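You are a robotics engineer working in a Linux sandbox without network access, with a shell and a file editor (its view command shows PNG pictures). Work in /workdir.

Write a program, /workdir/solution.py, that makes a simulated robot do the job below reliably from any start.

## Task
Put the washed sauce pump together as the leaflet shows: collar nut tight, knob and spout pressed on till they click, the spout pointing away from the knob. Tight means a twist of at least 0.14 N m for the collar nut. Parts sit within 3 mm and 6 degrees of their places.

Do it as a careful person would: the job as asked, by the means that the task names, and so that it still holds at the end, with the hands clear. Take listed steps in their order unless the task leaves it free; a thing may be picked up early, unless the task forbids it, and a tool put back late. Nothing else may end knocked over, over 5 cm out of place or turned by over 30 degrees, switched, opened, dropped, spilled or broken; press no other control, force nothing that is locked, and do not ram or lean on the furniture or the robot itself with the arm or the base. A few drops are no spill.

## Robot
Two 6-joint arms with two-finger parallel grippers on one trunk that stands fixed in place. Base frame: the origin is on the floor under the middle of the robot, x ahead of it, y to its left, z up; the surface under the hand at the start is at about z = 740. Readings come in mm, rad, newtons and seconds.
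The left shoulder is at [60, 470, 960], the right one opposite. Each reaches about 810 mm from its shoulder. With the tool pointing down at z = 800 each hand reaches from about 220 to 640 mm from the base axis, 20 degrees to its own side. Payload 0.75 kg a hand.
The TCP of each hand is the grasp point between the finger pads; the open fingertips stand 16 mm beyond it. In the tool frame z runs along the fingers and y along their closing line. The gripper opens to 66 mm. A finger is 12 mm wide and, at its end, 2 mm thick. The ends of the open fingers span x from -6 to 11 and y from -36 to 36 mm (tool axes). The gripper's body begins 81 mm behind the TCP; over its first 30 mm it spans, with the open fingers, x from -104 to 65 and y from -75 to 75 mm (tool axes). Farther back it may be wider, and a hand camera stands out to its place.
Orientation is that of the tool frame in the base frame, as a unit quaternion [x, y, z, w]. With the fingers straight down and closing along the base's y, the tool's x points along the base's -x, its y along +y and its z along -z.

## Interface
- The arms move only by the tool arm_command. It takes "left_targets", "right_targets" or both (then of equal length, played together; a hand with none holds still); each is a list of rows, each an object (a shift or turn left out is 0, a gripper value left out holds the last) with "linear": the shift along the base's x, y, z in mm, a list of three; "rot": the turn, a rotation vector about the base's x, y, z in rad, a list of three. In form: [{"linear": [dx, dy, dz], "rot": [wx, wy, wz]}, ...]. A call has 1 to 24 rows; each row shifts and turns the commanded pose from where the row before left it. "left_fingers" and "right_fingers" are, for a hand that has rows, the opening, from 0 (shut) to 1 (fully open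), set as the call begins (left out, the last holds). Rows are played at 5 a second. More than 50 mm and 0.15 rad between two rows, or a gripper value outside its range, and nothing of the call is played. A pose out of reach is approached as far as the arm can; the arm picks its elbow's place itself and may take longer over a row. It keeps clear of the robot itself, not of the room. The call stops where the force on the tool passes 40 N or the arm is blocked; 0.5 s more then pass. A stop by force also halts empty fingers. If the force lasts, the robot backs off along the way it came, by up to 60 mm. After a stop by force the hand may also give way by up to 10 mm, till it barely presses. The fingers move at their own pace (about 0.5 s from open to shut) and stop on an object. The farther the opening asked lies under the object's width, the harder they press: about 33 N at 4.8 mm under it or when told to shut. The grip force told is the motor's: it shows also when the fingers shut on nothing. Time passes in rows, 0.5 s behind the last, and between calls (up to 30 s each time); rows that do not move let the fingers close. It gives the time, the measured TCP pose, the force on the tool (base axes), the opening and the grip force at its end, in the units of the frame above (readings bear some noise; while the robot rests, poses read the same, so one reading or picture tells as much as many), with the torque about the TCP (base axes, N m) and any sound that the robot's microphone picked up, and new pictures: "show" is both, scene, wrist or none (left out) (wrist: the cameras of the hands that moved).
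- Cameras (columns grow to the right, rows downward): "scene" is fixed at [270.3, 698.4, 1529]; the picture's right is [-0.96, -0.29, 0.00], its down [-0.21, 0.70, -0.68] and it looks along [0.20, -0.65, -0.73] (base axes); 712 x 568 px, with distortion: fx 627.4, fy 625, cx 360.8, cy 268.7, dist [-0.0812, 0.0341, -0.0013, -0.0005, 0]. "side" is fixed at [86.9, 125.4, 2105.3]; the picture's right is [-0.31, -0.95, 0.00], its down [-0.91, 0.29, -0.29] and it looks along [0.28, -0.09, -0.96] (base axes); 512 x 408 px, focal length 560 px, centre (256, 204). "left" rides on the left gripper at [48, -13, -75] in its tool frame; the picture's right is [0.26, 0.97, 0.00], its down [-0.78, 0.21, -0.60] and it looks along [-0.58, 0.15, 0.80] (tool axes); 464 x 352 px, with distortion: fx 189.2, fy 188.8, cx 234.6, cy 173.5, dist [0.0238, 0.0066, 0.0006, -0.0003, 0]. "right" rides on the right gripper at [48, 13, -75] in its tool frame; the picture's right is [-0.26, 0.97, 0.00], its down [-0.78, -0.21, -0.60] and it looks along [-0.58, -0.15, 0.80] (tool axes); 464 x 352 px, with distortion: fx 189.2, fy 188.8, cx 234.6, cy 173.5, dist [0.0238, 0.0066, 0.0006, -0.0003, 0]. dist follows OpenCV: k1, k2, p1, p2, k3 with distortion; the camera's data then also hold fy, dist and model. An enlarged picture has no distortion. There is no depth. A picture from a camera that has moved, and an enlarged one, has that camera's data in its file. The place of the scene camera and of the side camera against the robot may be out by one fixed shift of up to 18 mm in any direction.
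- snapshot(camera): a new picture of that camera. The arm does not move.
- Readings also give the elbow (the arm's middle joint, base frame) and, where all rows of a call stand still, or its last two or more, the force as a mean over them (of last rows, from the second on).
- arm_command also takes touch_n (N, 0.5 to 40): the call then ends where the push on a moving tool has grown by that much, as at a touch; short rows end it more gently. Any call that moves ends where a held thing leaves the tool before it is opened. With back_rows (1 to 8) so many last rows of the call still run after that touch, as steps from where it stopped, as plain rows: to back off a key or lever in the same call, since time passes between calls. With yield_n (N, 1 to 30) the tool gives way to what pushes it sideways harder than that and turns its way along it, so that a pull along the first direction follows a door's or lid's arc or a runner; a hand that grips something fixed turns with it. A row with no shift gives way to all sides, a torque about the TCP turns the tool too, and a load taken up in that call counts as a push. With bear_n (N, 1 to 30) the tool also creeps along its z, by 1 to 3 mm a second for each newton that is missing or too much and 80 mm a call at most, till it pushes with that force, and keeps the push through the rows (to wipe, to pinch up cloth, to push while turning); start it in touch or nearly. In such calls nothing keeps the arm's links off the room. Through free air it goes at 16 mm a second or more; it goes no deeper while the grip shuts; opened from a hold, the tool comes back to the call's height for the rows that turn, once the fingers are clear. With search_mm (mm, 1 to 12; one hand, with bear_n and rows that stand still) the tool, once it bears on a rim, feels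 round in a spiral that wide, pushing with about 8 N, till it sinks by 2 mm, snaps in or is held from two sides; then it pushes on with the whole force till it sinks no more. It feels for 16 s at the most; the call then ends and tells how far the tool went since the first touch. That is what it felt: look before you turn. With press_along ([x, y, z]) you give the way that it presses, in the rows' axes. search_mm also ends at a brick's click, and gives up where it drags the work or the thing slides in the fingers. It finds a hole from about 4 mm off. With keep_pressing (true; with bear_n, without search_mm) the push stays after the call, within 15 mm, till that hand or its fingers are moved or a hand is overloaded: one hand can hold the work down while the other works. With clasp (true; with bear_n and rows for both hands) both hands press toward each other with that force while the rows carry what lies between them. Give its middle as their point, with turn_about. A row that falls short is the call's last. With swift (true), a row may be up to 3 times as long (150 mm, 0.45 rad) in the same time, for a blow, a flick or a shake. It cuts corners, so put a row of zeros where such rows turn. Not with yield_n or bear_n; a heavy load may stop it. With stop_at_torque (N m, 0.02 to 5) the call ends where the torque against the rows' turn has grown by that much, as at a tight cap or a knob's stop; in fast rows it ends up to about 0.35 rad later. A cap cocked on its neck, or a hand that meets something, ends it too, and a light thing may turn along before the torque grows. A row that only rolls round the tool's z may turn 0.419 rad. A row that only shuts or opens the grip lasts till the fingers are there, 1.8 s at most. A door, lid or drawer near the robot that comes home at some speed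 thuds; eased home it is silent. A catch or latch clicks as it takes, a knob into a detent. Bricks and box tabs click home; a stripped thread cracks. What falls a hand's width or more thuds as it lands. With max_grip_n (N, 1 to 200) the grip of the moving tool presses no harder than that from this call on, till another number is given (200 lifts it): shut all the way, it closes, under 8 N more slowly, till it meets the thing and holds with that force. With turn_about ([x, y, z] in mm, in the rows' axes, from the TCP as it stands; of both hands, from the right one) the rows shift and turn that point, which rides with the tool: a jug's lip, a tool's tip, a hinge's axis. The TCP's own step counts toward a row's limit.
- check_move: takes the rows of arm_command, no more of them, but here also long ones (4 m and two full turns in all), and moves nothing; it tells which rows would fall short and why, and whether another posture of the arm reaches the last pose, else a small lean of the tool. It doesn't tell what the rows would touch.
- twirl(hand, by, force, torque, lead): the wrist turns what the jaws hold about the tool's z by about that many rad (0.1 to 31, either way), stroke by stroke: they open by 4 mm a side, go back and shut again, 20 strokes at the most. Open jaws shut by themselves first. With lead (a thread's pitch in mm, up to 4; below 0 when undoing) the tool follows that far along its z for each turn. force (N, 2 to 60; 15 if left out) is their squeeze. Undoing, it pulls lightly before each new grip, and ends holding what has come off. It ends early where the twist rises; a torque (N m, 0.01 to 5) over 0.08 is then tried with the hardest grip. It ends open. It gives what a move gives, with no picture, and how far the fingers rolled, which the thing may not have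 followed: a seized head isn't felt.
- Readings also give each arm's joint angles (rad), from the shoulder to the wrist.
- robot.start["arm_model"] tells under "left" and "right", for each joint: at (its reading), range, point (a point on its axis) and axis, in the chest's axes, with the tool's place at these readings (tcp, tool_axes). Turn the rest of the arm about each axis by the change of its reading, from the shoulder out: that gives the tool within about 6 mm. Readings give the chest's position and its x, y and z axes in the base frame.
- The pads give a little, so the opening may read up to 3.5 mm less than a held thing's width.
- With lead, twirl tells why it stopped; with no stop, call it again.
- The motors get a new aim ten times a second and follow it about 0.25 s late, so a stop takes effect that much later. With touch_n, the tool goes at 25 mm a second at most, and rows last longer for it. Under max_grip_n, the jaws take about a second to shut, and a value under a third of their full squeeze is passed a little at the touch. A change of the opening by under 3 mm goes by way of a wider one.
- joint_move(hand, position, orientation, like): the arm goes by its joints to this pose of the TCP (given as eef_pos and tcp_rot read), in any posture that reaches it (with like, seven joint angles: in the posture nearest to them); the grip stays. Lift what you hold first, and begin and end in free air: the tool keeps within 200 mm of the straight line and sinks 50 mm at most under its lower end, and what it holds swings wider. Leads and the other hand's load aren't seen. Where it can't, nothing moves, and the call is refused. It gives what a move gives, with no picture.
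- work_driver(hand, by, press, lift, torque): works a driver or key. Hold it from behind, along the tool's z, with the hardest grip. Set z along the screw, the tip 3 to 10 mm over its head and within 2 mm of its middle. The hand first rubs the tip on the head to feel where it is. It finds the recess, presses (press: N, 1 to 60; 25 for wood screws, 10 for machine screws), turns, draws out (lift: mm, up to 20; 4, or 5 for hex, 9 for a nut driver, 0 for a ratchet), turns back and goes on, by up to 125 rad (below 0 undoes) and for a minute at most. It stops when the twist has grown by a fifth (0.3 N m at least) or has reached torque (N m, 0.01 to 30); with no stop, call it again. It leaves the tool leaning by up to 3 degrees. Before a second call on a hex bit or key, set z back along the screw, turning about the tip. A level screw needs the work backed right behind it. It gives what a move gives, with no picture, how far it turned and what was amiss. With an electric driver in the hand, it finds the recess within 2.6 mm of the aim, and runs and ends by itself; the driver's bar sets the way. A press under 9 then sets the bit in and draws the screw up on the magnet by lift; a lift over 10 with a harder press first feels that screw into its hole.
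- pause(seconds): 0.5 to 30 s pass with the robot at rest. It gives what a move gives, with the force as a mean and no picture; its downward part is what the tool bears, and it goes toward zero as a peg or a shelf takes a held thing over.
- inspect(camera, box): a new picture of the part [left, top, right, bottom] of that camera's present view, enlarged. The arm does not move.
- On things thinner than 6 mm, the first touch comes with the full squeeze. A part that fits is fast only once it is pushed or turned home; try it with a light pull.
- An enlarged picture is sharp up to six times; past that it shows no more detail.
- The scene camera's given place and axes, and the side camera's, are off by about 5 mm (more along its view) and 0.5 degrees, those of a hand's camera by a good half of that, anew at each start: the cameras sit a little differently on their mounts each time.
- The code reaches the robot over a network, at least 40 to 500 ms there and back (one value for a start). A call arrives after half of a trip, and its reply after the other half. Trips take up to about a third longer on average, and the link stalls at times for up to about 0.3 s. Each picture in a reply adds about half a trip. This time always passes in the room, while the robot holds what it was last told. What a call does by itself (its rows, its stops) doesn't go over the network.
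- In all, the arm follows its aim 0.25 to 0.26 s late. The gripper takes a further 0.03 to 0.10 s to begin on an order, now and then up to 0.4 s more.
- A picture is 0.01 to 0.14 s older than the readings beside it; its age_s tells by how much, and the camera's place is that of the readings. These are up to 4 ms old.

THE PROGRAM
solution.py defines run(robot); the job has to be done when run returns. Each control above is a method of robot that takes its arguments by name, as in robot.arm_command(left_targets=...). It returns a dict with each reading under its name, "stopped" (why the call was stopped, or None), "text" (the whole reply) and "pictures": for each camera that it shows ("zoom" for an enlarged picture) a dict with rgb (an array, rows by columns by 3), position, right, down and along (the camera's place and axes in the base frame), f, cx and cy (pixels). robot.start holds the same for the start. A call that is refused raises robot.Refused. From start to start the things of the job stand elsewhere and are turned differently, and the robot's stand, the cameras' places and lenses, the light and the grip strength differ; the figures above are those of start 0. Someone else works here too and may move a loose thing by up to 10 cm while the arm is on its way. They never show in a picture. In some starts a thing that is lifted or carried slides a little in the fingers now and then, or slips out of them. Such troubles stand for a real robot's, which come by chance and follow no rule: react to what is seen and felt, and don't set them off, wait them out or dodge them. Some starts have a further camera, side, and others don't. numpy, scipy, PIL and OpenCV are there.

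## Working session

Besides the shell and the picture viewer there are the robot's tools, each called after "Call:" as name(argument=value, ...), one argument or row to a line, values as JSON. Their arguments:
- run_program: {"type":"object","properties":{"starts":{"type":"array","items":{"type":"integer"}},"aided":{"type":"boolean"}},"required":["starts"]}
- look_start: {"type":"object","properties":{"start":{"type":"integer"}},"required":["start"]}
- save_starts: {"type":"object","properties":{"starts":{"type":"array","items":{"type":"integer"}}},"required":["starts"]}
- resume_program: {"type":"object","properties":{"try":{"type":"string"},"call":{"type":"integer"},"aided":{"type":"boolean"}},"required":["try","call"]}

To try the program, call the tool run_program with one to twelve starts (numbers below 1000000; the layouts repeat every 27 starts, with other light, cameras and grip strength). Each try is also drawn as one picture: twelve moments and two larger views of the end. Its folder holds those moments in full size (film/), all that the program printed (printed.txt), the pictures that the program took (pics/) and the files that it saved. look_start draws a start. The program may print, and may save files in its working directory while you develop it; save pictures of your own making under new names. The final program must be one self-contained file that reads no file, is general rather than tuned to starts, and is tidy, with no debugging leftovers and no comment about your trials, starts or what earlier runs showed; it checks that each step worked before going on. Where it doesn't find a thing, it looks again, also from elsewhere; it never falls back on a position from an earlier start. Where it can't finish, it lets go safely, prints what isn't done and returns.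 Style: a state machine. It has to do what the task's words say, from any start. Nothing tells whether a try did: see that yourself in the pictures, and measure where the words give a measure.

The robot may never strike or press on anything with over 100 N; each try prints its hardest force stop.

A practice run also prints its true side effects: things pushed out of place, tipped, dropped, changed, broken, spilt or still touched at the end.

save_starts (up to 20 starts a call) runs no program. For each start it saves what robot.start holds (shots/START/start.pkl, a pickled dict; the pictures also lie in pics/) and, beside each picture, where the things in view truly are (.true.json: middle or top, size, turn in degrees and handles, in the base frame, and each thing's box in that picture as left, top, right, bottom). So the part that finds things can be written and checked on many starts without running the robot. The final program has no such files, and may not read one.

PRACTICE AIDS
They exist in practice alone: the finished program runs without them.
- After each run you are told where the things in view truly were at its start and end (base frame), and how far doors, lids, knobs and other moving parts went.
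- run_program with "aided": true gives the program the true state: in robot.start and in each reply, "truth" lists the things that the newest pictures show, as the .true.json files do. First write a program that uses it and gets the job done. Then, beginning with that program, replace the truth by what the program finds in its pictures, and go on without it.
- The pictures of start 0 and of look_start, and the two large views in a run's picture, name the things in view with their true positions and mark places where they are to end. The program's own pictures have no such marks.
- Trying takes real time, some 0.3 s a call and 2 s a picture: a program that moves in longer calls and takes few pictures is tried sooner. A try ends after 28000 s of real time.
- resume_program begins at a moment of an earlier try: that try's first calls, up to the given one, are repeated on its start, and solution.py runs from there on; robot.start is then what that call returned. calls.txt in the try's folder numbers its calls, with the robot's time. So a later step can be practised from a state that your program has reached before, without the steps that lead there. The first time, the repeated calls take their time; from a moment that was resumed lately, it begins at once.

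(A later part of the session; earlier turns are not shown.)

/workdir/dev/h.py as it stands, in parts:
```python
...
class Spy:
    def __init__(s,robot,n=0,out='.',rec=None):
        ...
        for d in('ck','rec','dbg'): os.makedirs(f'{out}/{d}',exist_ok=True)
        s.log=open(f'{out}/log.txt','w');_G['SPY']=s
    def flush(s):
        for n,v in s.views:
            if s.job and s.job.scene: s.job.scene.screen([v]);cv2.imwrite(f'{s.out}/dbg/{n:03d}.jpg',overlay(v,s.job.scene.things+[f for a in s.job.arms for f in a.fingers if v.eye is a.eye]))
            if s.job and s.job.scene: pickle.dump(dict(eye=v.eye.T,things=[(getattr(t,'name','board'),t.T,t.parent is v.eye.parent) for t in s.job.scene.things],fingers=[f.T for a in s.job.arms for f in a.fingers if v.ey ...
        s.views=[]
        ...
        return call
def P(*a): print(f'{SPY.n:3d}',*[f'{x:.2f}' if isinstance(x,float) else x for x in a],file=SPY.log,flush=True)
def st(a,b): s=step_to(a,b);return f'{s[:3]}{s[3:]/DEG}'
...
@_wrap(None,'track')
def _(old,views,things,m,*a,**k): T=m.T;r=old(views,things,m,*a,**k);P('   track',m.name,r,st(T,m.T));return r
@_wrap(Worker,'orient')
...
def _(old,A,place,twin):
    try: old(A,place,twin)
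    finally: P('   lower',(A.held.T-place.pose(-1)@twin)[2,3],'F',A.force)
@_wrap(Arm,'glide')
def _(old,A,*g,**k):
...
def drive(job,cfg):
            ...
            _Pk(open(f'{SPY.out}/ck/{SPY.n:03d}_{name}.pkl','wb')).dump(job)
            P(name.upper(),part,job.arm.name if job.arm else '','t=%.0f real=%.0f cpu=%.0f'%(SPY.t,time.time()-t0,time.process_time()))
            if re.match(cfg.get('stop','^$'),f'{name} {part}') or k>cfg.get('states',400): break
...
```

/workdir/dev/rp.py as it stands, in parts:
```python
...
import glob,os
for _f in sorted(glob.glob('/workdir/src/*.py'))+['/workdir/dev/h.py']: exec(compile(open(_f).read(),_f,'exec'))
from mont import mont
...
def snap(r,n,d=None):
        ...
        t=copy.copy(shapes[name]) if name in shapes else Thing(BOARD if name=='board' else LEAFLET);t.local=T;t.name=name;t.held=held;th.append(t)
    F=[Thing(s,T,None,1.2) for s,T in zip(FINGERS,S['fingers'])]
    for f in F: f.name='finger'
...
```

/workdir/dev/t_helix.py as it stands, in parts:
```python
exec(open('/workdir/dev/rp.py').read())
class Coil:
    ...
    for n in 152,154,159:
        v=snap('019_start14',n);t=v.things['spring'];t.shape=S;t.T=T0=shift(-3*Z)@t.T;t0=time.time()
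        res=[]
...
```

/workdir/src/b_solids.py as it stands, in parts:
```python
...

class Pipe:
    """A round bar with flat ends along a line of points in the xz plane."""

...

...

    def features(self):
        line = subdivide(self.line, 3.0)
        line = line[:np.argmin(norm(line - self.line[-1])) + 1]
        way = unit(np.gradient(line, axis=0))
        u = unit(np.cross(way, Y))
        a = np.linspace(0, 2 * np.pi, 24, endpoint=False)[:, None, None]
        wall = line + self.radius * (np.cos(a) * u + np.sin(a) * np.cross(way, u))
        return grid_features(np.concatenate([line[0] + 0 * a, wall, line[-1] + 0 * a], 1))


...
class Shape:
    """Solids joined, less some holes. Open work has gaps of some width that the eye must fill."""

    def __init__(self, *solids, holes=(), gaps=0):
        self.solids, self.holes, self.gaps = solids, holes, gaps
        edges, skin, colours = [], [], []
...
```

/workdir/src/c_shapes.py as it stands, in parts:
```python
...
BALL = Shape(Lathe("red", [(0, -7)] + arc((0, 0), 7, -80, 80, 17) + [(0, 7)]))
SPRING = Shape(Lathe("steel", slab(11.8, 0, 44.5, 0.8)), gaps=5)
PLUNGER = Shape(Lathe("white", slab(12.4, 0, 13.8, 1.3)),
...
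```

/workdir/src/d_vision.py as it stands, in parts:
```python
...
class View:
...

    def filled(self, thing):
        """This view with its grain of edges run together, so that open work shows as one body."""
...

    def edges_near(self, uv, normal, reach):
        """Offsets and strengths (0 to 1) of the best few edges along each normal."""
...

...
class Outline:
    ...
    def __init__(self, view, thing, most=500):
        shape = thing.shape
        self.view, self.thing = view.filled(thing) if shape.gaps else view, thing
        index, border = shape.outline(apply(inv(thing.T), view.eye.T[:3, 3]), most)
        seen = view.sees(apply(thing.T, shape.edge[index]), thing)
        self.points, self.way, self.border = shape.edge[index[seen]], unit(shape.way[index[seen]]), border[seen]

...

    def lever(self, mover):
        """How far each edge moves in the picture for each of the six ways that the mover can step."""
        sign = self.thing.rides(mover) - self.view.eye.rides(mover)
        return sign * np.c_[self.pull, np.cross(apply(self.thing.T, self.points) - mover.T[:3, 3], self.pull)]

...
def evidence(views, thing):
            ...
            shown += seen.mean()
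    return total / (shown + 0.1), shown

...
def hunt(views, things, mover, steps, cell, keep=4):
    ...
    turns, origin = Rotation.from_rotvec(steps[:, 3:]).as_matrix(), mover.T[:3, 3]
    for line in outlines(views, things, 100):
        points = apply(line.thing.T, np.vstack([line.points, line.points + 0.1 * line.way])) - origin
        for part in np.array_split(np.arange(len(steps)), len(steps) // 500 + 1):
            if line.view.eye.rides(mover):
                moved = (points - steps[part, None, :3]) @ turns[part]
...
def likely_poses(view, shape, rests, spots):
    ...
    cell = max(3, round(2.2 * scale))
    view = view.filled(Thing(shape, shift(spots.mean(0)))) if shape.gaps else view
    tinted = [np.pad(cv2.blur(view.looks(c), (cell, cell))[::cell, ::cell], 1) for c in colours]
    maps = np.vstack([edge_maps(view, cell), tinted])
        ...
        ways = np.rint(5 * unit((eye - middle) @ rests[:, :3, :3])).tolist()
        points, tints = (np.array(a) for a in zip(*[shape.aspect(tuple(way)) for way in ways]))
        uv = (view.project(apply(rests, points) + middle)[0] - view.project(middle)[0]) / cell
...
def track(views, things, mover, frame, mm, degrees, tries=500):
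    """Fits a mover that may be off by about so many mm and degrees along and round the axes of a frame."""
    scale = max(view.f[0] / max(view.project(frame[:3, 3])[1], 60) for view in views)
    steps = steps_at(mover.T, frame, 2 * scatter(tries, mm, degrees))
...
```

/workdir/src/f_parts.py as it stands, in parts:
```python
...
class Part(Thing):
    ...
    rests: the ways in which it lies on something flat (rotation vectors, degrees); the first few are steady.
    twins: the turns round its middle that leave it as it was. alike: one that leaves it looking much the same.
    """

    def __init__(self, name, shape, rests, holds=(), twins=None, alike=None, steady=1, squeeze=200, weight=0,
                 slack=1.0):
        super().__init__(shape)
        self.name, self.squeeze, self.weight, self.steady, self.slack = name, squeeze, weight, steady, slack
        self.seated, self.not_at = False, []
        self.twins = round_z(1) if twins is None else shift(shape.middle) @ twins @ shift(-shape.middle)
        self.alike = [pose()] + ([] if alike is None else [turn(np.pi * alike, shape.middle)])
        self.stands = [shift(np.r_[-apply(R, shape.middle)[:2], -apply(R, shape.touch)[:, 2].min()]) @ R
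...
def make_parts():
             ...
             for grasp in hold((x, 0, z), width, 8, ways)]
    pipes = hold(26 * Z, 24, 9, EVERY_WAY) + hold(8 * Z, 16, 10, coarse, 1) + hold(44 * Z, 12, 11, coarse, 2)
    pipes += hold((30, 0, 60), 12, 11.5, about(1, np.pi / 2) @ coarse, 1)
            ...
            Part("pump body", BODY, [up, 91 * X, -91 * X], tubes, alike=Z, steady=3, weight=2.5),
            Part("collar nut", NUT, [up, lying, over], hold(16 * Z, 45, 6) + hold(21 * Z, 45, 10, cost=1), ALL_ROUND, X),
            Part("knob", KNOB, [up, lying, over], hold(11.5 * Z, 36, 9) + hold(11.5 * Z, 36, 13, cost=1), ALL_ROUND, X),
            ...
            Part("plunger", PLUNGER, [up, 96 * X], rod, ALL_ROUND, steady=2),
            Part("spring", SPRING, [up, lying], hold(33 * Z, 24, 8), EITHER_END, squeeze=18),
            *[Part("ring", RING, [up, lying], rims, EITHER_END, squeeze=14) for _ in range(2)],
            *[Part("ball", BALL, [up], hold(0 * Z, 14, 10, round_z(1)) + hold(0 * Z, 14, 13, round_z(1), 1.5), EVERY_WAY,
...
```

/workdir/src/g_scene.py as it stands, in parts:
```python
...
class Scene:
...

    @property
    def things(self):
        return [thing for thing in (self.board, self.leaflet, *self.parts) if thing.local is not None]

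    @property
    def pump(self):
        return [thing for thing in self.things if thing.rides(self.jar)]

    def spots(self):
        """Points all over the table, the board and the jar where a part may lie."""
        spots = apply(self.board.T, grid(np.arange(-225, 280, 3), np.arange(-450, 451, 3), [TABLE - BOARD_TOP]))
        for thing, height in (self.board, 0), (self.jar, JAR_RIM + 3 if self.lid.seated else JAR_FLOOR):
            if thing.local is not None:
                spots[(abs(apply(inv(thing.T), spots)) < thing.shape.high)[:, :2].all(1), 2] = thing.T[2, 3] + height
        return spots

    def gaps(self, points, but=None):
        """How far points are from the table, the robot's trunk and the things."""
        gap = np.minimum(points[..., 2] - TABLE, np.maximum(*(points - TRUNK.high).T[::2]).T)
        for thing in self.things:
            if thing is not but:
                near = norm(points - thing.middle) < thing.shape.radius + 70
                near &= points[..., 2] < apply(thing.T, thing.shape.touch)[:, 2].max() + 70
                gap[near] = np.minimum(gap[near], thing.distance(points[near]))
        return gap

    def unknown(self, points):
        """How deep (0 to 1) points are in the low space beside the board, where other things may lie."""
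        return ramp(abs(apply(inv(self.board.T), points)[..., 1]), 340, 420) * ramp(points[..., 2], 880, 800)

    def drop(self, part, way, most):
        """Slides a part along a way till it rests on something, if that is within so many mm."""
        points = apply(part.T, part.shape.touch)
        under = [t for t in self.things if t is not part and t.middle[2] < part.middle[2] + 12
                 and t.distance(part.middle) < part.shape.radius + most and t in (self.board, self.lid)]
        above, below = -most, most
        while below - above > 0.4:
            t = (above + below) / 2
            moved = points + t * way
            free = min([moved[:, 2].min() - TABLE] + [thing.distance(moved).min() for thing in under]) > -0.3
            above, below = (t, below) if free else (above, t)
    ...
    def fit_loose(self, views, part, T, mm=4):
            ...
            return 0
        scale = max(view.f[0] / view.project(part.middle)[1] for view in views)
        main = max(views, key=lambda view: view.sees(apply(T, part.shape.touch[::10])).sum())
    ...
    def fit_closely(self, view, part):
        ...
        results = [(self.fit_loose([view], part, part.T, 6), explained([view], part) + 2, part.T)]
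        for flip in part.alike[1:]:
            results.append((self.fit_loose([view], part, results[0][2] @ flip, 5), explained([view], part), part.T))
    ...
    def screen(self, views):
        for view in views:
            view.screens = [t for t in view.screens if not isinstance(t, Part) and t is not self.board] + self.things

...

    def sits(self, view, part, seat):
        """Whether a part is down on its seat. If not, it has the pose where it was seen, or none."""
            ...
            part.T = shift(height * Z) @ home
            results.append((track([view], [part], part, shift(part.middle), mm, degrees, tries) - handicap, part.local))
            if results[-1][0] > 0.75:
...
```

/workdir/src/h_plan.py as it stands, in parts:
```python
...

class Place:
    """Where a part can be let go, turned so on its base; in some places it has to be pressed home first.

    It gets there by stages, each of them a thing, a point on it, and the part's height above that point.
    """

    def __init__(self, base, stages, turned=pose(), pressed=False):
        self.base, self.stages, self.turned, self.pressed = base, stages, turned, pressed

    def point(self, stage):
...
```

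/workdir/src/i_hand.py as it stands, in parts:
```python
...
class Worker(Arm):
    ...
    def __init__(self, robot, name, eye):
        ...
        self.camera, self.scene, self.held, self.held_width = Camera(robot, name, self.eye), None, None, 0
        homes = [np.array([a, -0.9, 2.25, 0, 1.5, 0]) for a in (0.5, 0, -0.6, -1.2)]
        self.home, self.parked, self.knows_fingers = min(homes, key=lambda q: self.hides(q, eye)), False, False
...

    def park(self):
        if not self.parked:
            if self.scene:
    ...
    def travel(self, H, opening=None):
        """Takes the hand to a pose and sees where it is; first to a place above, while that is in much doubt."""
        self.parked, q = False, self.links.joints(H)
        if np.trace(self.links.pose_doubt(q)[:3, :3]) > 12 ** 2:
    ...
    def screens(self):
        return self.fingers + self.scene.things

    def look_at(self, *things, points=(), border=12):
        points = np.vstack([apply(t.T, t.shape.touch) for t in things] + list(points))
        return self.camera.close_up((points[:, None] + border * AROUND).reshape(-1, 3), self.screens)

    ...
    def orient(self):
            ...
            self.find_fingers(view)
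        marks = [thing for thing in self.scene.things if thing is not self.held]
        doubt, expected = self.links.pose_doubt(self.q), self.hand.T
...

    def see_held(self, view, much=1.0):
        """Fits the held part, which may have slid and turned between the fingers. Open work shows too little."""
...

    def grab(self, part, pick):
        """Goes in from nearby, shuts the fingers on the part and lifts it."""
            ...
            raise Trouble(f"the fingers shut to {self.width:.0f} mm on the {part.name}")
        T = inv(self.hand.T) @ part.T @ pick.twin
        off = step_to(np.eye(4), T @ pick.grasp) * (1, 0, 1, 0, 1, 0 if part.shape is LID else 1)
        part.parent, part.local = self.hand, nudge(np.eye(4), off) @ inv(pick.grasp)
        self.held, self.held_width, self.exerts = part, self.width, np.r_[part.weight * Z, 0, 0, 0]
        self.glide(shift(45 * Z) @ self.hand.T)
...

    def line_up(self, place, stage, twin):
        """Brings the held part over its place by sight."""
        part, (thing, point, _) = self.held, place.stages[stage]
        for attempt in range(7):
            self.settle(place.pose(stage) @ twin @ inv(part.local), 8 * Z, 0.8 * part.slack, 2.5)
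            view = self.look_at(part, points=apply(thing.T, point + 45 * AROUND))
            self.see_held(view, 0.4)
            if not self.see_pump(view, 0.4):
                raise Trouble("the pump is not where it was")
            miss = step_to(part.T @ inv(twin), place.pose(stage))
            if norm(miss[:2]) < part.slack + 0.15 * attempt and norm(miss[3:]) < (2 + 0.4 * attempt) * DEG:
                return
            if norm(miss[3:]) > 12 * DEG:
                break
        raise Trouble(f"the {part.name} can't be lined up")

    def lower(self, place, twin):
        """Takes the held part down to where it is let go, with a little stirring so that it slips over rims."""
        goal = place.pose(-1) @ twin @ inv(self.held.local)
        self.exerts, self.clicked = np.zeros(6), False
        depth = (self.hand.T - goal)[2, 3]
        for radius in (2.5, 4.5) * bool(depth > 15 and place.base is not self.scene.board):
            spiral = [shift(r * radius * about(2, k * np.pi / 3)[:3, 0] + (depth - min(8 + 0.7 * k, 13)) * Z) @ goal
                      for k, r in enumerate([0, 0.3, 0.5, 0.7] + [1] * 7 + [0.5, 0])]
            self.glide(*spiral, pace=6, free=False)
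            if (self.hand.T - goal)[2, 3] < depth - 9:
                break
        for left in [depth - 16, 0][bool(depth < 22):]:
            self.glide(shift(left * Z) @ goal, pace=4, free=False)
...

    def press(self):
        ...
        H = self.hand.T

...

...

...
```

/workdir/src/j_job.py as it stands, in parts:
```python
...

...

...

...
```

View /workdir/v/a.png

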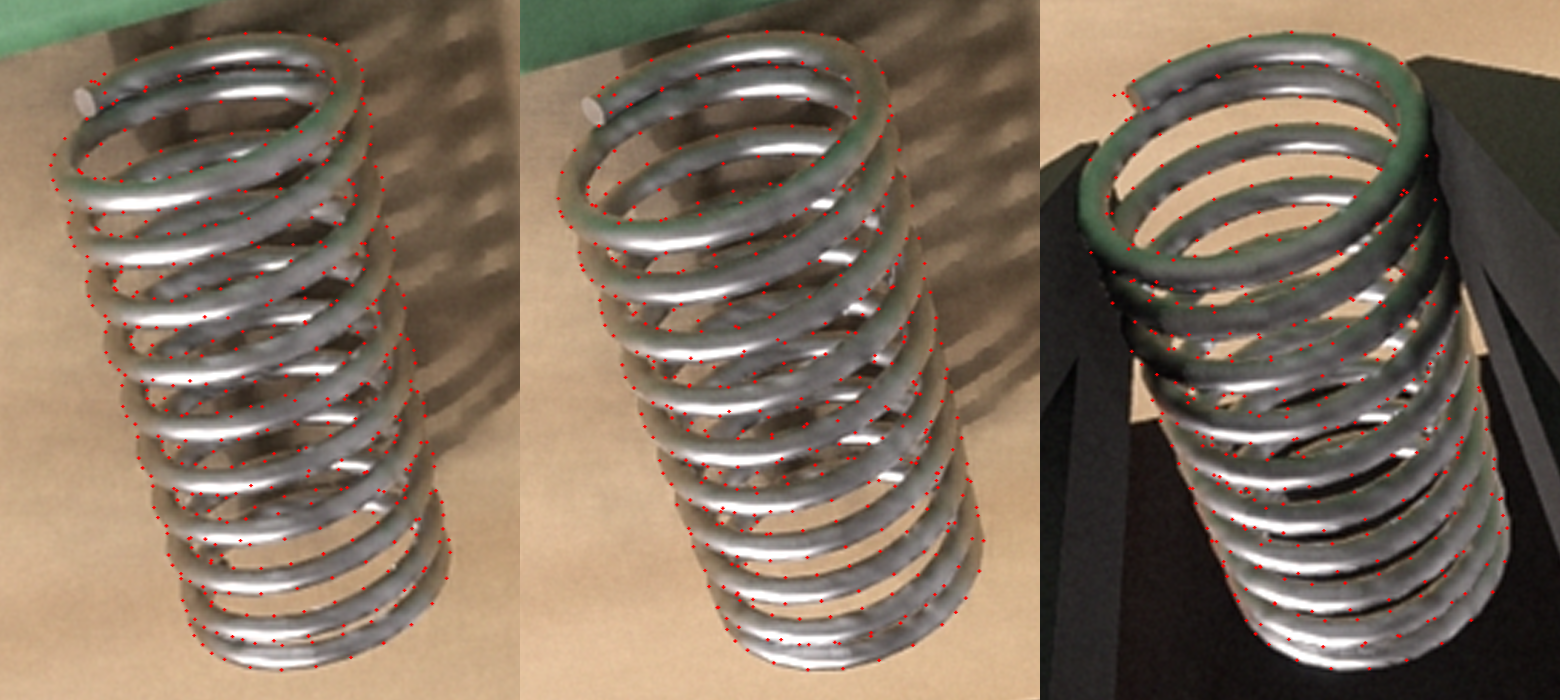

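```bash
cd /workdir && cp -r src v/src_old2 && cat > /tmp/e2.py <<'EOF'
import sys; sys.path.insert(0,'dev')
from ed import *
sub('src/b_solids.py','''class Pipe:
''','''def bar_features(line, beside, radius, sides):
    """Edges and skin of a round bar with flat ends along a line, which never runs the way of beside."""
    way = unit(np.gradient(line, axis=0))
    u = unit(np.cross(way, beside))
    a = np.linspace(0, 2 * np.pi, sides, endpoint=False)[:, None, None]
    wall = line + radius * (np.cos(a) * u + np.sin(a) * np.cross(way, u))
    return grid_features(np.concatenate([line[0] + 0 * a, wall, line[-1] + 0 * a], 1))


class Coil:
    """A wire wound round the z axis, which has these heights after so many turns."""

    def __init__(self, colour, radius, wire, turns, heights):
        self.colour, self.radius, self.wire, self.turns, self.heights = colour, radius, wire, turns, heights
        self.low, self.high = np.array([-radius, -radius, heights[0]]) - wire, np.array([radius, radius, heights[-1]]) + wire

    def distance(self, points):
        phase, z = heading(points) / (2 * np.pi) % 1, points[..., 2]
        turns = phase + np.clip(np.rint(np.interp(z, self.heights, self.turns) - phase), 0, self.turns[-1] - 1)
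        return np.hypot(norm(points[..., :2]) - self.radius, z - np.interp(turns, self.turns, self.heights)) - self.wire

    def features(self):
        turns = np.linspace(0, self.turns[-1], 24 * self.turns[-1] + 1)
        line = self.radius * about(2, 2 * np.pi * turns)[:, :3, 0] + np.outer(np.interp(turns, self.turns, self.heights), Z)
        return bar_features(line, Z, self.wire, 16)


class Pipe:
''','''        line = line[:np.argmin(norm(line - self.line[-1])) + 1]
        way = unit(np.gradient(line, axis=0))
        u = unit(np.cross(way, Y))
        a = np.linspace(0, 2 * np.pi, 24, endpoint=False)[:, None, None]
        wall = line + self.radius * (np.cos(a) * u + np.sin(a) * np.cross(way, u))
        return grid_features(np.concatenate([line[0] + 0 * a, wall, line[-1] + 0 * a], 1))
''','''        return bar_features(line[:np.argmin(norm(line - self.line[-1])) + 1], Y, self.radius, 24)
''','''Open work has gaps of some width that the eye must fill."""

    def __init__(self, *solids, holes=(), gaps=0):
        self.solids, self.holes, self.gaps = solids, holes, gaps''','''Open work has an envelope, as which it shows from afar."""

    def __init__(self, *solids, holes=(), envelope=None):
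        self.solids, self.holes, self.envelope = solids, holes, envelope''')
sub('src/c_shapes.py','''SPRING = Shape(Lathe("steel", slab(11.8, 0, 44.5, 0.8)), gaps=5)''',
'''SPRING = Shape(Coil("steel", 10.85, 1.03, (0, 1, 9, 10), (1, 3.2, 41.8, 44)),
               envelope=Shape(Lathe("steel", slab(11.8, 0, 45, 0.8))))''')
cut('src/d_vision.py','    def filled','    def edges_near','''    def scale(self, point):
        """Pixels to the mm at a point."""
        return self.f[0] / max(self.project(point)[1], 40)

    def plain(self, thing):
        """This view and the thing, but for open work that shows small: then both have its gaps filled."""
        scale = self.scale(thing.middle)
        if not thing.shape.envelope or scale > 2.4:
            return self, thing
        gap = max(int(5 * scale), 3) | 1
        if ("filled", gap) not in self.cache:
            gx, gy = self.slopes(1.0)
            busy = np.clip(12 * np.hypot(norm(gx), norm(gy)), 30, 255).astype(np.uint8)
            busy = cv2.dilate(cv2.erode(cv2.erode(cv2.dilate(busy, disc(gap)), disc(gap + 2)), disc(gap)), disc(gap))
            wire = cv2.dilate(np.uint8(255 * self.looks("steel")), disc(gap)) * np.float32(ramp(busy, 60, 150) / 255)
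            view = self.cache["filled", gap] = copy.copy(self)
            view.rgb, view.cache = np.dstack([busy] * 3), {"steel": wire}
        self.cache["filled", gap].screens = [screen for screen in self.screens if screen is not thing]
        return self.cache["filled", gap], Thing(thing.shape.envelope, pose(), thing)

''')
cut('src/d_vision.py','''        shape = thing.shape
        self.view, self.thing''','''        self.points, self.way''','''        view, thing = self.view, self.thing = view.plain(thing)
        shape = thing.shape
        for more in 1, 3:
            index, border = shape.outline(apply(inv(thing.T), view.eye.T[:3, 3]), more * most)
            seen = view.sees(apply(thing.T, shape.edge[index]), thing)
            if seen.sum() > most / 4:
                break
''')
sub('src/d_vision.py','''    def lever(self, mover):
        """How far each edge moves in the picture for each of the six ways that the mover can step."""
        sign = self.thing.rides(mover) - self.view.eye.rides(mover)
        return sign * np.c_''','''    def follows(self, mover):
        """1 if the edges go with the mover, -1 if the eye does, 0 if both do or neither."""
        return self.thing.rides(mover) - self.view.eye.rides(mover)

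    def lever(self, mover):
        """How far each edge moves in the picture for each of the six ways that the mover can step."""
        return self.follows(mover) * np.c_''',
'''    for line in outlines(views, things, 100):
        points''','''    for line in (line for line in outlines(views, things, 100) if line.follows(mover)):
        points''','if line.view.eye.rides(mover):','if line.follows(mover) < 0:',
'''    view = view.filled(Thing(shape, shift(spots.mean(0)))) if shape.gaps else view
''','''    view, thing = view.plain(Thing(shape, shift(spots.mean(0))))
''','[shape.aspect(tuple(way))','[thing.shape.aspect(tuple(way))',
'max(view.f[0] / max(view.project(frame[:3, 3])[1], 60) for view in views)','max(view.scale(frame[:3, 3]) for view in views)')
cut('src/d_vision.py','''    for view in views:
        index = thing.shape.front''','''    return total / (shown''','''    for view, thing in [view.plain(thing) for view in views]:
        index = thing.shape.front(apply(inv(thing.T), view.eye.T[:3, 3]), 80)
        points = apply(thing.T, thing.shape.skin[index])
        seen, colours = view.sees(points, thing), thing.shape.colour[index]
        if seen.sum() > 4:
            coloured = sum(view.colour_at(c, points[seen & (colours == c)]).sum() for c in set(colours)) / seen.sum()
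            within = np.clip(0.4 * view.scale(thing.middle), 1.3, 4)
            total += seen.mean() * support([view], [thing], within) * ramp(coloured, 0.1, 0.7)
            shown += seen.mean()
''')
sub('src/g_scene.py','max(view.f[0] / view.project(part.middle)[1] for view in views)','max(view.scale(part.middle) for view in views)',
'for flip in part.alike[1:]:','for flip in part.alike:',
'def sits(self, view, part, seat):','def sits(self, views, part, seat):','track([view], [part], part, shift(part.middle), mm, degrees, tries) - handicap','track(views, [part], part, shift(part.middle), mm, degrees, tries) - handicap')
sub('src/f_parts.py','alike: one that leaves it looking','alike: those that leave it looking','alike=None','alike=()',
'''[pose()] + ([] if alike is None else [turn(np.pi * alike, shape.middle)])''','''[turn(way * DEG, shape.middle) for way in alike]''',
'super().__init__(shape)','super().__init__(shape, margin=1.5 if shape.envelope else 0.5)',
'alike=Z','alike=[180 * Z]','ALL_ROUND, X)','ALL_ROUND, [over])',
'EITHER_END, squeeze=18)','EITHER_END, np.outer(range(60, 360, 60), Z),\n                 squeeze=20)','rims, EITHER_END, squeeze=14','rims, EITHER_END, squeeze=24',
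'hold(26 * Z, 24, 9, EVERY_WAY)','hold(28 * Z, 24, 10, EVERY_WAY)')
sub('src/h_plan.py','''class Place:
    """Where a part can be let go, turned so on its base; in some places it has to be pressed home first.
''','''def lookout(scene, arm, worker, target):
    """The best pose for a hand to watch from the side what the other one does at a target."""
    own, posts = worker.eye.T[:3, 3] - target, []
    points = apply(worker.held.T, thinned(worker.held.shape.touch, 60)) - 20 * Z if worker.held else target[None]
    for way in about(2, heading(arm.links.shoulder - target) + np.arange(-45, 46, 15) * DEG)[:, :3, 0]:
        eye = target + 280 * way + 70 * Z
        cost, H = vantage(scene, arm, eye, target)
        hidden = np.any([part.shape.hides(apply(inv(part.T), points), apply(inv(part.T), eye), 1)
                         for part in (worker.hand, *worker.fingers)], 0).mean()
        gap = worker.gaps(apply(H, hand_balls(66)[0])).min()
        posts.append((cost + 6 * hidden + 6 * (way @ unit(own)) ** 2 + barrier(gap, 110, 60), H))
    return min(posts, key=lambda post: post[0])[1]


class Place:
    """Where a part can be let go, or so many mm of play short of it, turned so on its base.
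''','''    def __init__(self, base, stages, turned=pose(), pressed=False):
        self.base, self.stages, self.turned, self.pressed = base, stages, turned, pressed
''','''    def __init__(self, base, stages, turned=pose(), play=6.5, pressed=False):
        self.base, self.stages, self.turned, self.play, self.pressed = base, stages, turned, play, pressed
''','''and the part's height above that point.
''','''and the part's height above that point.
    In some places it has to be pressed home.
''')
sub('src/i_hand.py','''        homes = [np.array(''','''        self.mate = self.post = None
        homes = [np.array(''','''    def park(self):
        if not self.parked:''','''    def gaps(self, points):
        """How far points are from this hand and its forearm."""
        elbow, wrist = (T[:3, 3] for T in self.links.frames(self.q)[2:4])
        forearm = norm(points[:, None] - np.linspace(elbow, wrist, 8)).min(1) - 45
        return np.min([forearm] + [part.distance(points) for part in (self.hand, *self.fingers)], 0)

    def park(self):
        self.post = None
        if not self.parked:''','self.parked, q = False, self.links.joints(H)','self.parked, self.post, q = False, None, self.links.joints(H)',
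'return self.fingers + self.scene.things','return self.fingers + self.scene.things + ([] if self.mate.parked else [self.mate.hand, *self.mate.fingers])',
'return self.camera.close_up(','return (self.post or self.camera).close_up(',
'if thing is not self.held]','if thing not in (self.held, self.mate.held)]')
cut('src/i_hand.py','    def see_held','    def grab','''    @property
    def pads(self):
        return self.hand.T @ shift((3, 0, 9))

    def see_held(self, view, much=1.0):
        """Fits the held part, which may have slid and turned between the fingers."""
        part, share = self.held, 1

        def follow(mm, degrees, tries=500):
            return track([view], [part], part, self.pads, mm, degrees, tries), part.T

        if view.plain(part)[0] is view:
            share, T = follow(np.array([2, 0.6, 2]) * much, np.array([1.5, 5, 1.5]) * much)
        if share < 0.68:
            follow((6, 0.3, 6), (0.7, 22, 0.7), 8000)
            share, part.T = max((share + 0.06, T), follow((1.5, 0.6, 1.5), 2.5, 1000), key=lambda r: r[0])
        if share < 0.35 or not self.holds:
            raise Trouble(f"the {part.name} is not in the fingers as it should be")

    def see_pump(self, view, much=1.0):
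        """Fits the jar with all that is in it, or else a watching eye to it. Gives False if it isn't where it was."""
        jar, pump = self.scene.jar, self.scene.pump
        if sum(elbow_room(line.pixels()[0]) @ line.border for line in outlines([view], pump, 250)) < 15:
            return True
        mover = view.eye if view.eye.rides(jar) else jar
        was, top, results = mover.T, jar.T @ shift(JAR_RIM * Z), []
        level = turn(np.clip(swing(jar.T[:3, 2], Z), -0.005, 0.005) * (mover is jar), top[:3, 3])
        for wide in 1, 3:
            mover.T = level @ was
            mm, degrees = np.array([(2.5 * wide, 2.5 * wide, 1.5 * wide), (0.4, 0.4, 1.5 * wide)]) * much
            results.append((track([view], pump, mover, top, mm, degrees, 500 * wide ** 2) - 0.03 * wide, mover.T))
            if results[-1][0] > 0.57:
                break
        share, mover.T = max(results, key=lambda r: r[0])
        if share < 0.37:
            mover.T = was
            return False
        fit([view], pump, {mover: spread_at(mover.T, top, 1, 0.2), **self.scene.rattle()}, (5, 4, 3, 3), 300)
        return True

    def watch(self, target):
        """Takes up a post beside the pump. From there on, the camera's place is reckoned from the pump."""
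        if not self.post:
            view = self.travel(lookout(self.scene, self, self.mate, target), 66)
            if not self.see_pump(view) and not self.scene.find_pump([view]):
                raise Trouble("the pump is not where it was")
            self.post = Camera(self.robot, self.name, Thing(None, inv(self.scene.jar.T) @ self.eye.T, self.scene.jar))
            self.view_of_pump(*self.scene.pump)

    def view_of_pump(self, *things, **window):
        """A close view of some of the pump, which is fitted to it."""
        view = self.look_at(*things, **window)
        if not self.see_pump(view, 0.6):
            self.post = None
            raise Trouble("the pump is not where it was")
        return view

    def gauge(self, thing, point, doubt):
        """Sees from both hands where the held part is against a point of the pump."""
        part, jar, things = self.held, self.scene.jar, self.scene.pump + [self.held]
        frame, near = shift(apply(thing.T, point)), apply(thing.T, point + 35 * AROUND)
        views = [self.look_at(part, points=near), self.mate.view_of_pump(part, points=near, border=8)]
        self.see_held(views[0], 0.4)
        track(views, things, jar, frame, doubt, np.array([0.15, 0.15, 0.4]) * doubt, int(700 * doubt))
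        free = {jar: spread_at(jar.T, frame, 1.5, (0.3, 0.3, 1)), views[1].eye: spread_at(views[1].eye.T, frame, 0.5, 0.1),
                part: spread_at(part.T, self.pads, (1.5, 0.7, 1.5), (1.5, 4, 1.5)), **self.scene.rattle()}
        fit(views, things, free, (7, 5, 4, 3), 300)

''')
sub('src/g_scene.py','''    def spots(self):''','''    def rattle(self):
        """How freely each part in the pump can move on what it rides on, from the bottom up."""
        parts = sorted(self.pump[1:], key=lambda part: sum(part.rides(other) for other in self.parts))
        return {part: spread((1, 1, 0.1 if part.seated else 1), (2, 2, 1) if part is self.plunger else (0.1, 0.1, 1))
                for part in parts}

    def spots(self):''')
sub('src/i_hand.py','''        T = inv(self.hand.T) @ part.T @ pick.twin
        off = step_to(np.eye(4), T @ pick.grasp) * (1, 0, 1, 0, 1, 0 if part.shape is LID else 1)
        part.parent, part.local = self.hand, nudge(np.eye(4), off) @ inv(pick.grasp)
''','''        off = step_to(pose(), inv(self.hand.T) @ part.T @ grasp) * (1, 0, 1, 0, 1, 0 if part.shape is LID else 1)
        part.parent, part.local = self.hand, nudge(pose(), off) @ inv(pick.grasp if part.shape is BALL else grasp)
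''')
cut('src/i_hand.py','    def line_up','    def swing','''    def line_up(self, place, stage, twin):
        """Brings the held part over its place by sight."""
        part = self.held
        for attempt in range(7):
            self.settle(place.pose(stage) @ twin @ inv(part.local), 8 * Z, 0.9 * part.slack, 2.5)
            self.gauge(*place.stages[stage][:2], 1.2)
            miss = step_to(part.T @ inv(twin), place.pose(stage))
            if norm(miss[:2]) < part.slack + 0.15 * attempt and norm(miss[3:]) < (2 + 0.4 * attempt) * DEG:
                return
            if norm(miss[3:]) > 12 * DEG:
                break
        raise Trouble(f"the {part.name} can't be lined up")

    def lower(self, place, twin):
        """Takes the held part down to where it is let go, with a little stirring so that it slips over rims."""
        part, self.clicked = self.held, False
        goal = place.pose(-1) @ twin @ inv(part.local)
        depth = (self.hand.T - goal)[2, 3]
        for radius in (part.stir, 4) if place.base is not self.scene.board and part.shape is not BALL else ():
            rim = (place.pose(-2) - place.pose(-1))[2, 3] - 6
            self.glide(*[shift(r * radius * ALL_ROUND[4 * k % 24, :3, 0] + (rim - min(2 + 0.8 * k, 8)) * Z) @ goal
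                         for k, r in enumerate([0, 0.3, 0.6] + [1] * 7 + [0.5, 0])], pace=6, free=False)
            if (self.hand.T - goal)[2, 3] < rim - 3:
                break
            if radius == 4:
                raise Trouble(f"the {part.name} doesn't go in")
        self.exerts = np.zeros(6)
        self.glide(goal, pace=4, free=False)
        if (self.hand.T - goal)[2, 3] > place.play:
            raise Trouble(f"the {part.name} doesn't go down")

    def press(self):
        """Presses the held part down ever harder till it clicks. The fingers may be in the way: then they hold higher."""

        def push(force):
            self.exerts[2] = -force
            self.glide(shift((self.hand.T - H)[2, 3] * Z) @ H, free=False)

        for most in 24, 36, 45:
            H = self.hand.T
            with contextlib.suppress(Trouble):
                while not self.clicked and -self.exerts[2] < most and norm(self.force) < 34:
                    push(4 - self.exerts[2])
            push(-self.exerts[2] / 3)
            push(0)
            if self.clicked:
                return
            T = self.held.T
            self.grip(self.width + 8)
            self.settle(shift(2.5 * Z) @ H, 6 * Z, 1.5, 1)
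            self.grip(0)
            self.held.T = T
        raise Trouble(f"the {self.held.name} doesn't click")

''')
sub('src/i_hand.py','''        depth = (self.hand.T - goal)[2, 3]
        for radius in (part.stir, 4) if place.base is not self.scene.board and part.shape is not BALL else ():
            rim = (place.pose(-2) - place.pose(-1))[2, 3] - 6
''','''        rim = (place.pose(-2) - place.pose(-1))[2, 3] - 6
        for radius in (part.stir, 4) if rim > 8 else ():
''')
sub('src/f_parts.py','slack=1.0):','slack=1.0, stir=2.0):','self.seated, self.not_at = False, []','self.stir, self.seated, self.not_at = stir, False, []','squeeze=24','squeeze=24, stir=0.5',
'ALL_ROUND, [over]),\n            Part("spout"','ALL_ROUND, [over],\n                 stir=1),\n            Part("spout"')
sub('src/j_job.py','''    def step(part, base, at, heights, seat, first=()):''','''    def step(part, base, at, heights, seat, first=(), play=6.5):''',
'Place(base, stages, pressed=','Place(base, stages, play=play, pressed=','(31, -2), 0)','(31, -2), 0, play=14)','(6, -18), -86)','(6, -18), -86, play=9)',
'(6, -33), -41)','(6, -33), -41, play=15)','(6, -24), seat)','(6, -24), seat, play=12)','(6, -12), -12)','(6, -12), -12, play=9)','(6, -18), -18)','(6, -18), -18, play=9)',
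'''        self.scene = self.steps =''','''        self.arms[0].mate, self.arms[1].mate = self.arms[::-1]
        self.scene = self.steps =''')
cut('src/j_job.py','''        view = arm.travel(shift(25 * Z)''','''        miss = step_to(self.part.T''','''        above = shift(20 * Z) @ self.place.pose(0) @ self.twin @ inv(self.part.local)
        if norm((above - arm.hand.T)[:2, 3]) > 40:
            self.use(arm)
        arm.see_held(arm.travel(above), 0.6)
        if self.place.base is not scene.board:
            arm.mate.watch(self.place.point(0))
            arm.gauge(*self.place.stages[0][:2], 4)
''')
cut('src/j_job.py','''            view = arm.look_at(part, border=30)''','''        if not sits:''','''            sits = self.scene.sits([hand.view_of_pump(part, border=30) for hand in self.arms], part, seat)
''')
cut('src/j_job.py','''        arm.see_pump(arm.orient(), 2)
        home''','''            self.stroke, self.turned''','''        arm.see_pump(arm.orient(), 2)
        arm.mate.watch(nut.middle)
        views = [hand.view_of_pump(nut, border=30) for hand in self.arms]
        if self.turned >= 6 * 2 * np.pi or not self.scene.sits(views, nut, shift((BARREL_X, 0, NUT_HOME))):
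''')
sub('dev/h.py',"P('   track',m.name,","P('   track',getattr(m,'name','eye'),",
"s.job.scene.things+[f for a in s.job.arms for f in a.fingers if v.eye is a.eye]","s.job.scene.things+[f for a in s.job.arms for f in a.fingers if not a.parked]",
"fingers=[f.T for a in s.job.arms for f in a.fingers if v.eye is a.eye]","fingers=[f.T for a in s.job.arms for f in a.fingers if not a.parked]",
'''    finally: P('   lower',(A.held.T-place.pose(-1)@twin)[2,3],'F',A.force)
''','''    except Trouble:
        if A.mate.post: A.mate.look_at(A.held,border=25)
        raise
    finally: P('   lower',(A.held.T-place.pose(-1)@twin)[2,3],'F',A.force)
@_wrap(Worker,'gauge')
def _(old,A,t,p,d):
    global QUIET
    rel=lambda: np.r_[A.held.middle-apply(t.T,p),rotvec(A.held.T@inv(R)@J@inv(A.scene.jar.T))/DEG];R,J=A.held.T,A.scene.jar.T;a=rel();QUIET=True
    try: old(A,t,p,d)
    finally: QUIET=False
    V=[v for n,v in SPY.views[-2:]];d=rel()-a;P('   gauge',*['%d'%(100*support([v],x)) for x in([A.held],A.scene.pump) for v in V],d[:3],d[3:],'miss',st(A.held.T@inv(SPY.job.twin),SPY.job.place.pose(-2)))
QUIET=False
''',"def P(*a): print(","def P(*a): QUIET or print(","|taken|","|taken|stops so far|",
"cpu=%.0f'%(SPY.t,time.time()-t0,time.process_time())","cpu=%.0f mem=%d'%(SPY.t,time.time()-t0,time.process_time(),__import__('resource').getrusage(0).ru_maxrss/1024)")
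sub('dev/rp.py',"zip(FINGERS,S['fingers'])","zip(FINGERS*2,S['fingers'])")
EOF
python3 /tmp/e2.py && python3 dev/build.py h && cat dev/off.py dev/t_find.py && python3 -m pyflakes solution.py 2>/dev/null | head; cat > /tmp/t.py <<'EOF'
exec(open('/workdir/dev/rp.py').read())
for r,ns in ('019_start14',(152,)),('019_start5',(147,)),('019_start2',()):
    L=open(rdir(r)+'/log.txt').read()
    for n in sorted(set(map(int,re.findall(r'(\d+) +loose spring',L)))):
        try: v=snap(r,n);t=v.things['spring']
        except KeyError: print('no',r,n);continue
        job=replay(r,'1');W=job.scene
        for p in W.parts: p.parent=None;p.local=None
        W.spring.local=t.T;v.screens=[s for s in v.screens if s is not t];T=t.T;t0=time.time()
        print(r,n,W.fit_closely(v,W.spring),W.spring.middle,t.middle,W.spring.T[:3,2]*57,time.time()-t0)
print(open('/workdir/v/rp/log.txt').read())
EOF
python3 /tmp/t.py
```

```text
2296 lines
from lib import *
def truth(s):
    th={}
    for f in glob.glob(f'/workdir/shots/{s%27}/pics/*.true.json')+glob.glob(f'/workdir/shots/{s}/pics/*.true.json'):
        for t in json.load(open(f))['things']: th[t['name'],tuple(t['centre'])]=t
    return list(th.values())
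def surveyed(s,cams=('scene','side')):
    d=pickle.load(open(glob.glob(f'/workdir/runs/008_start{s}/data.pkl')[0],'rb'));S=d['start']
    return S,[View(d['D'][c],Thing(None,told_pose(S['pictures'][c]))) for c in cams]
import sys,time; sys.path.insert(0,'/workdir/dev')
from off import *
cams=sys.argv[1].split(',');ims=[]
for s in map(int,sys.argv[2:]):
    S,V=surveyed(s,cams);t0=time.time();W=Scene(V);tr=truth(s);B=shift([t for t in tr if 'board' in t['name']][0]['centre'][:2]+[752])@inv(W.board.T)
    W.find_leaflet(V);o=[f"leaf {None if W.leaflet.local is None else support(V,[W.leaflet]).round(2)}"]
    for p in W.parts:
        t1=time.time();ok=W.find(V,p);n=p.name.split()[-1]
        if ok:
            e=min(norm(apply(B,p.middle)-t['centre']) for t in tr if t['name'].endswith(n))
        o.append(f"{n[:4]} {'%.0f'%e if ok else 'MISS'} {p.score:.2f}")
    print(s,'%.0fs'%(time.time()-t0),' | '.join(o),flush=True)
    ims.append(draw(V[0],W.things,1,1.1))
    cv2.imwrite(f'v/s{s}.png',ims[-1])
019_start14 152 0.6384809551724231 [312.4 -41.2 754.3] [312.3 -41.2 753.7] [56.9  0.3  2.4] 0.23424434661865234
no 019_start5 147
019_start5 167 0.6732897436633835 [442.5 339.2 761.2] [442.9 334.9 762.7] [-0.5 -1.  57. ] 0.1655867099761963
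019_start2 177 0.7171087616302861 [358.9  61.2 774.8] [360.2  62.7 774.3] [ 0.3 -0.5 57. ] 0.24383091926574707
106    loose spring 0.72 65 [-1.1 -1.   0.4][  1.1  -0.6 -11.8]
106    loose spring 0.71 60 [-0.2 -0.2 -0.1][ -1.6   0.5 -19.6]
```

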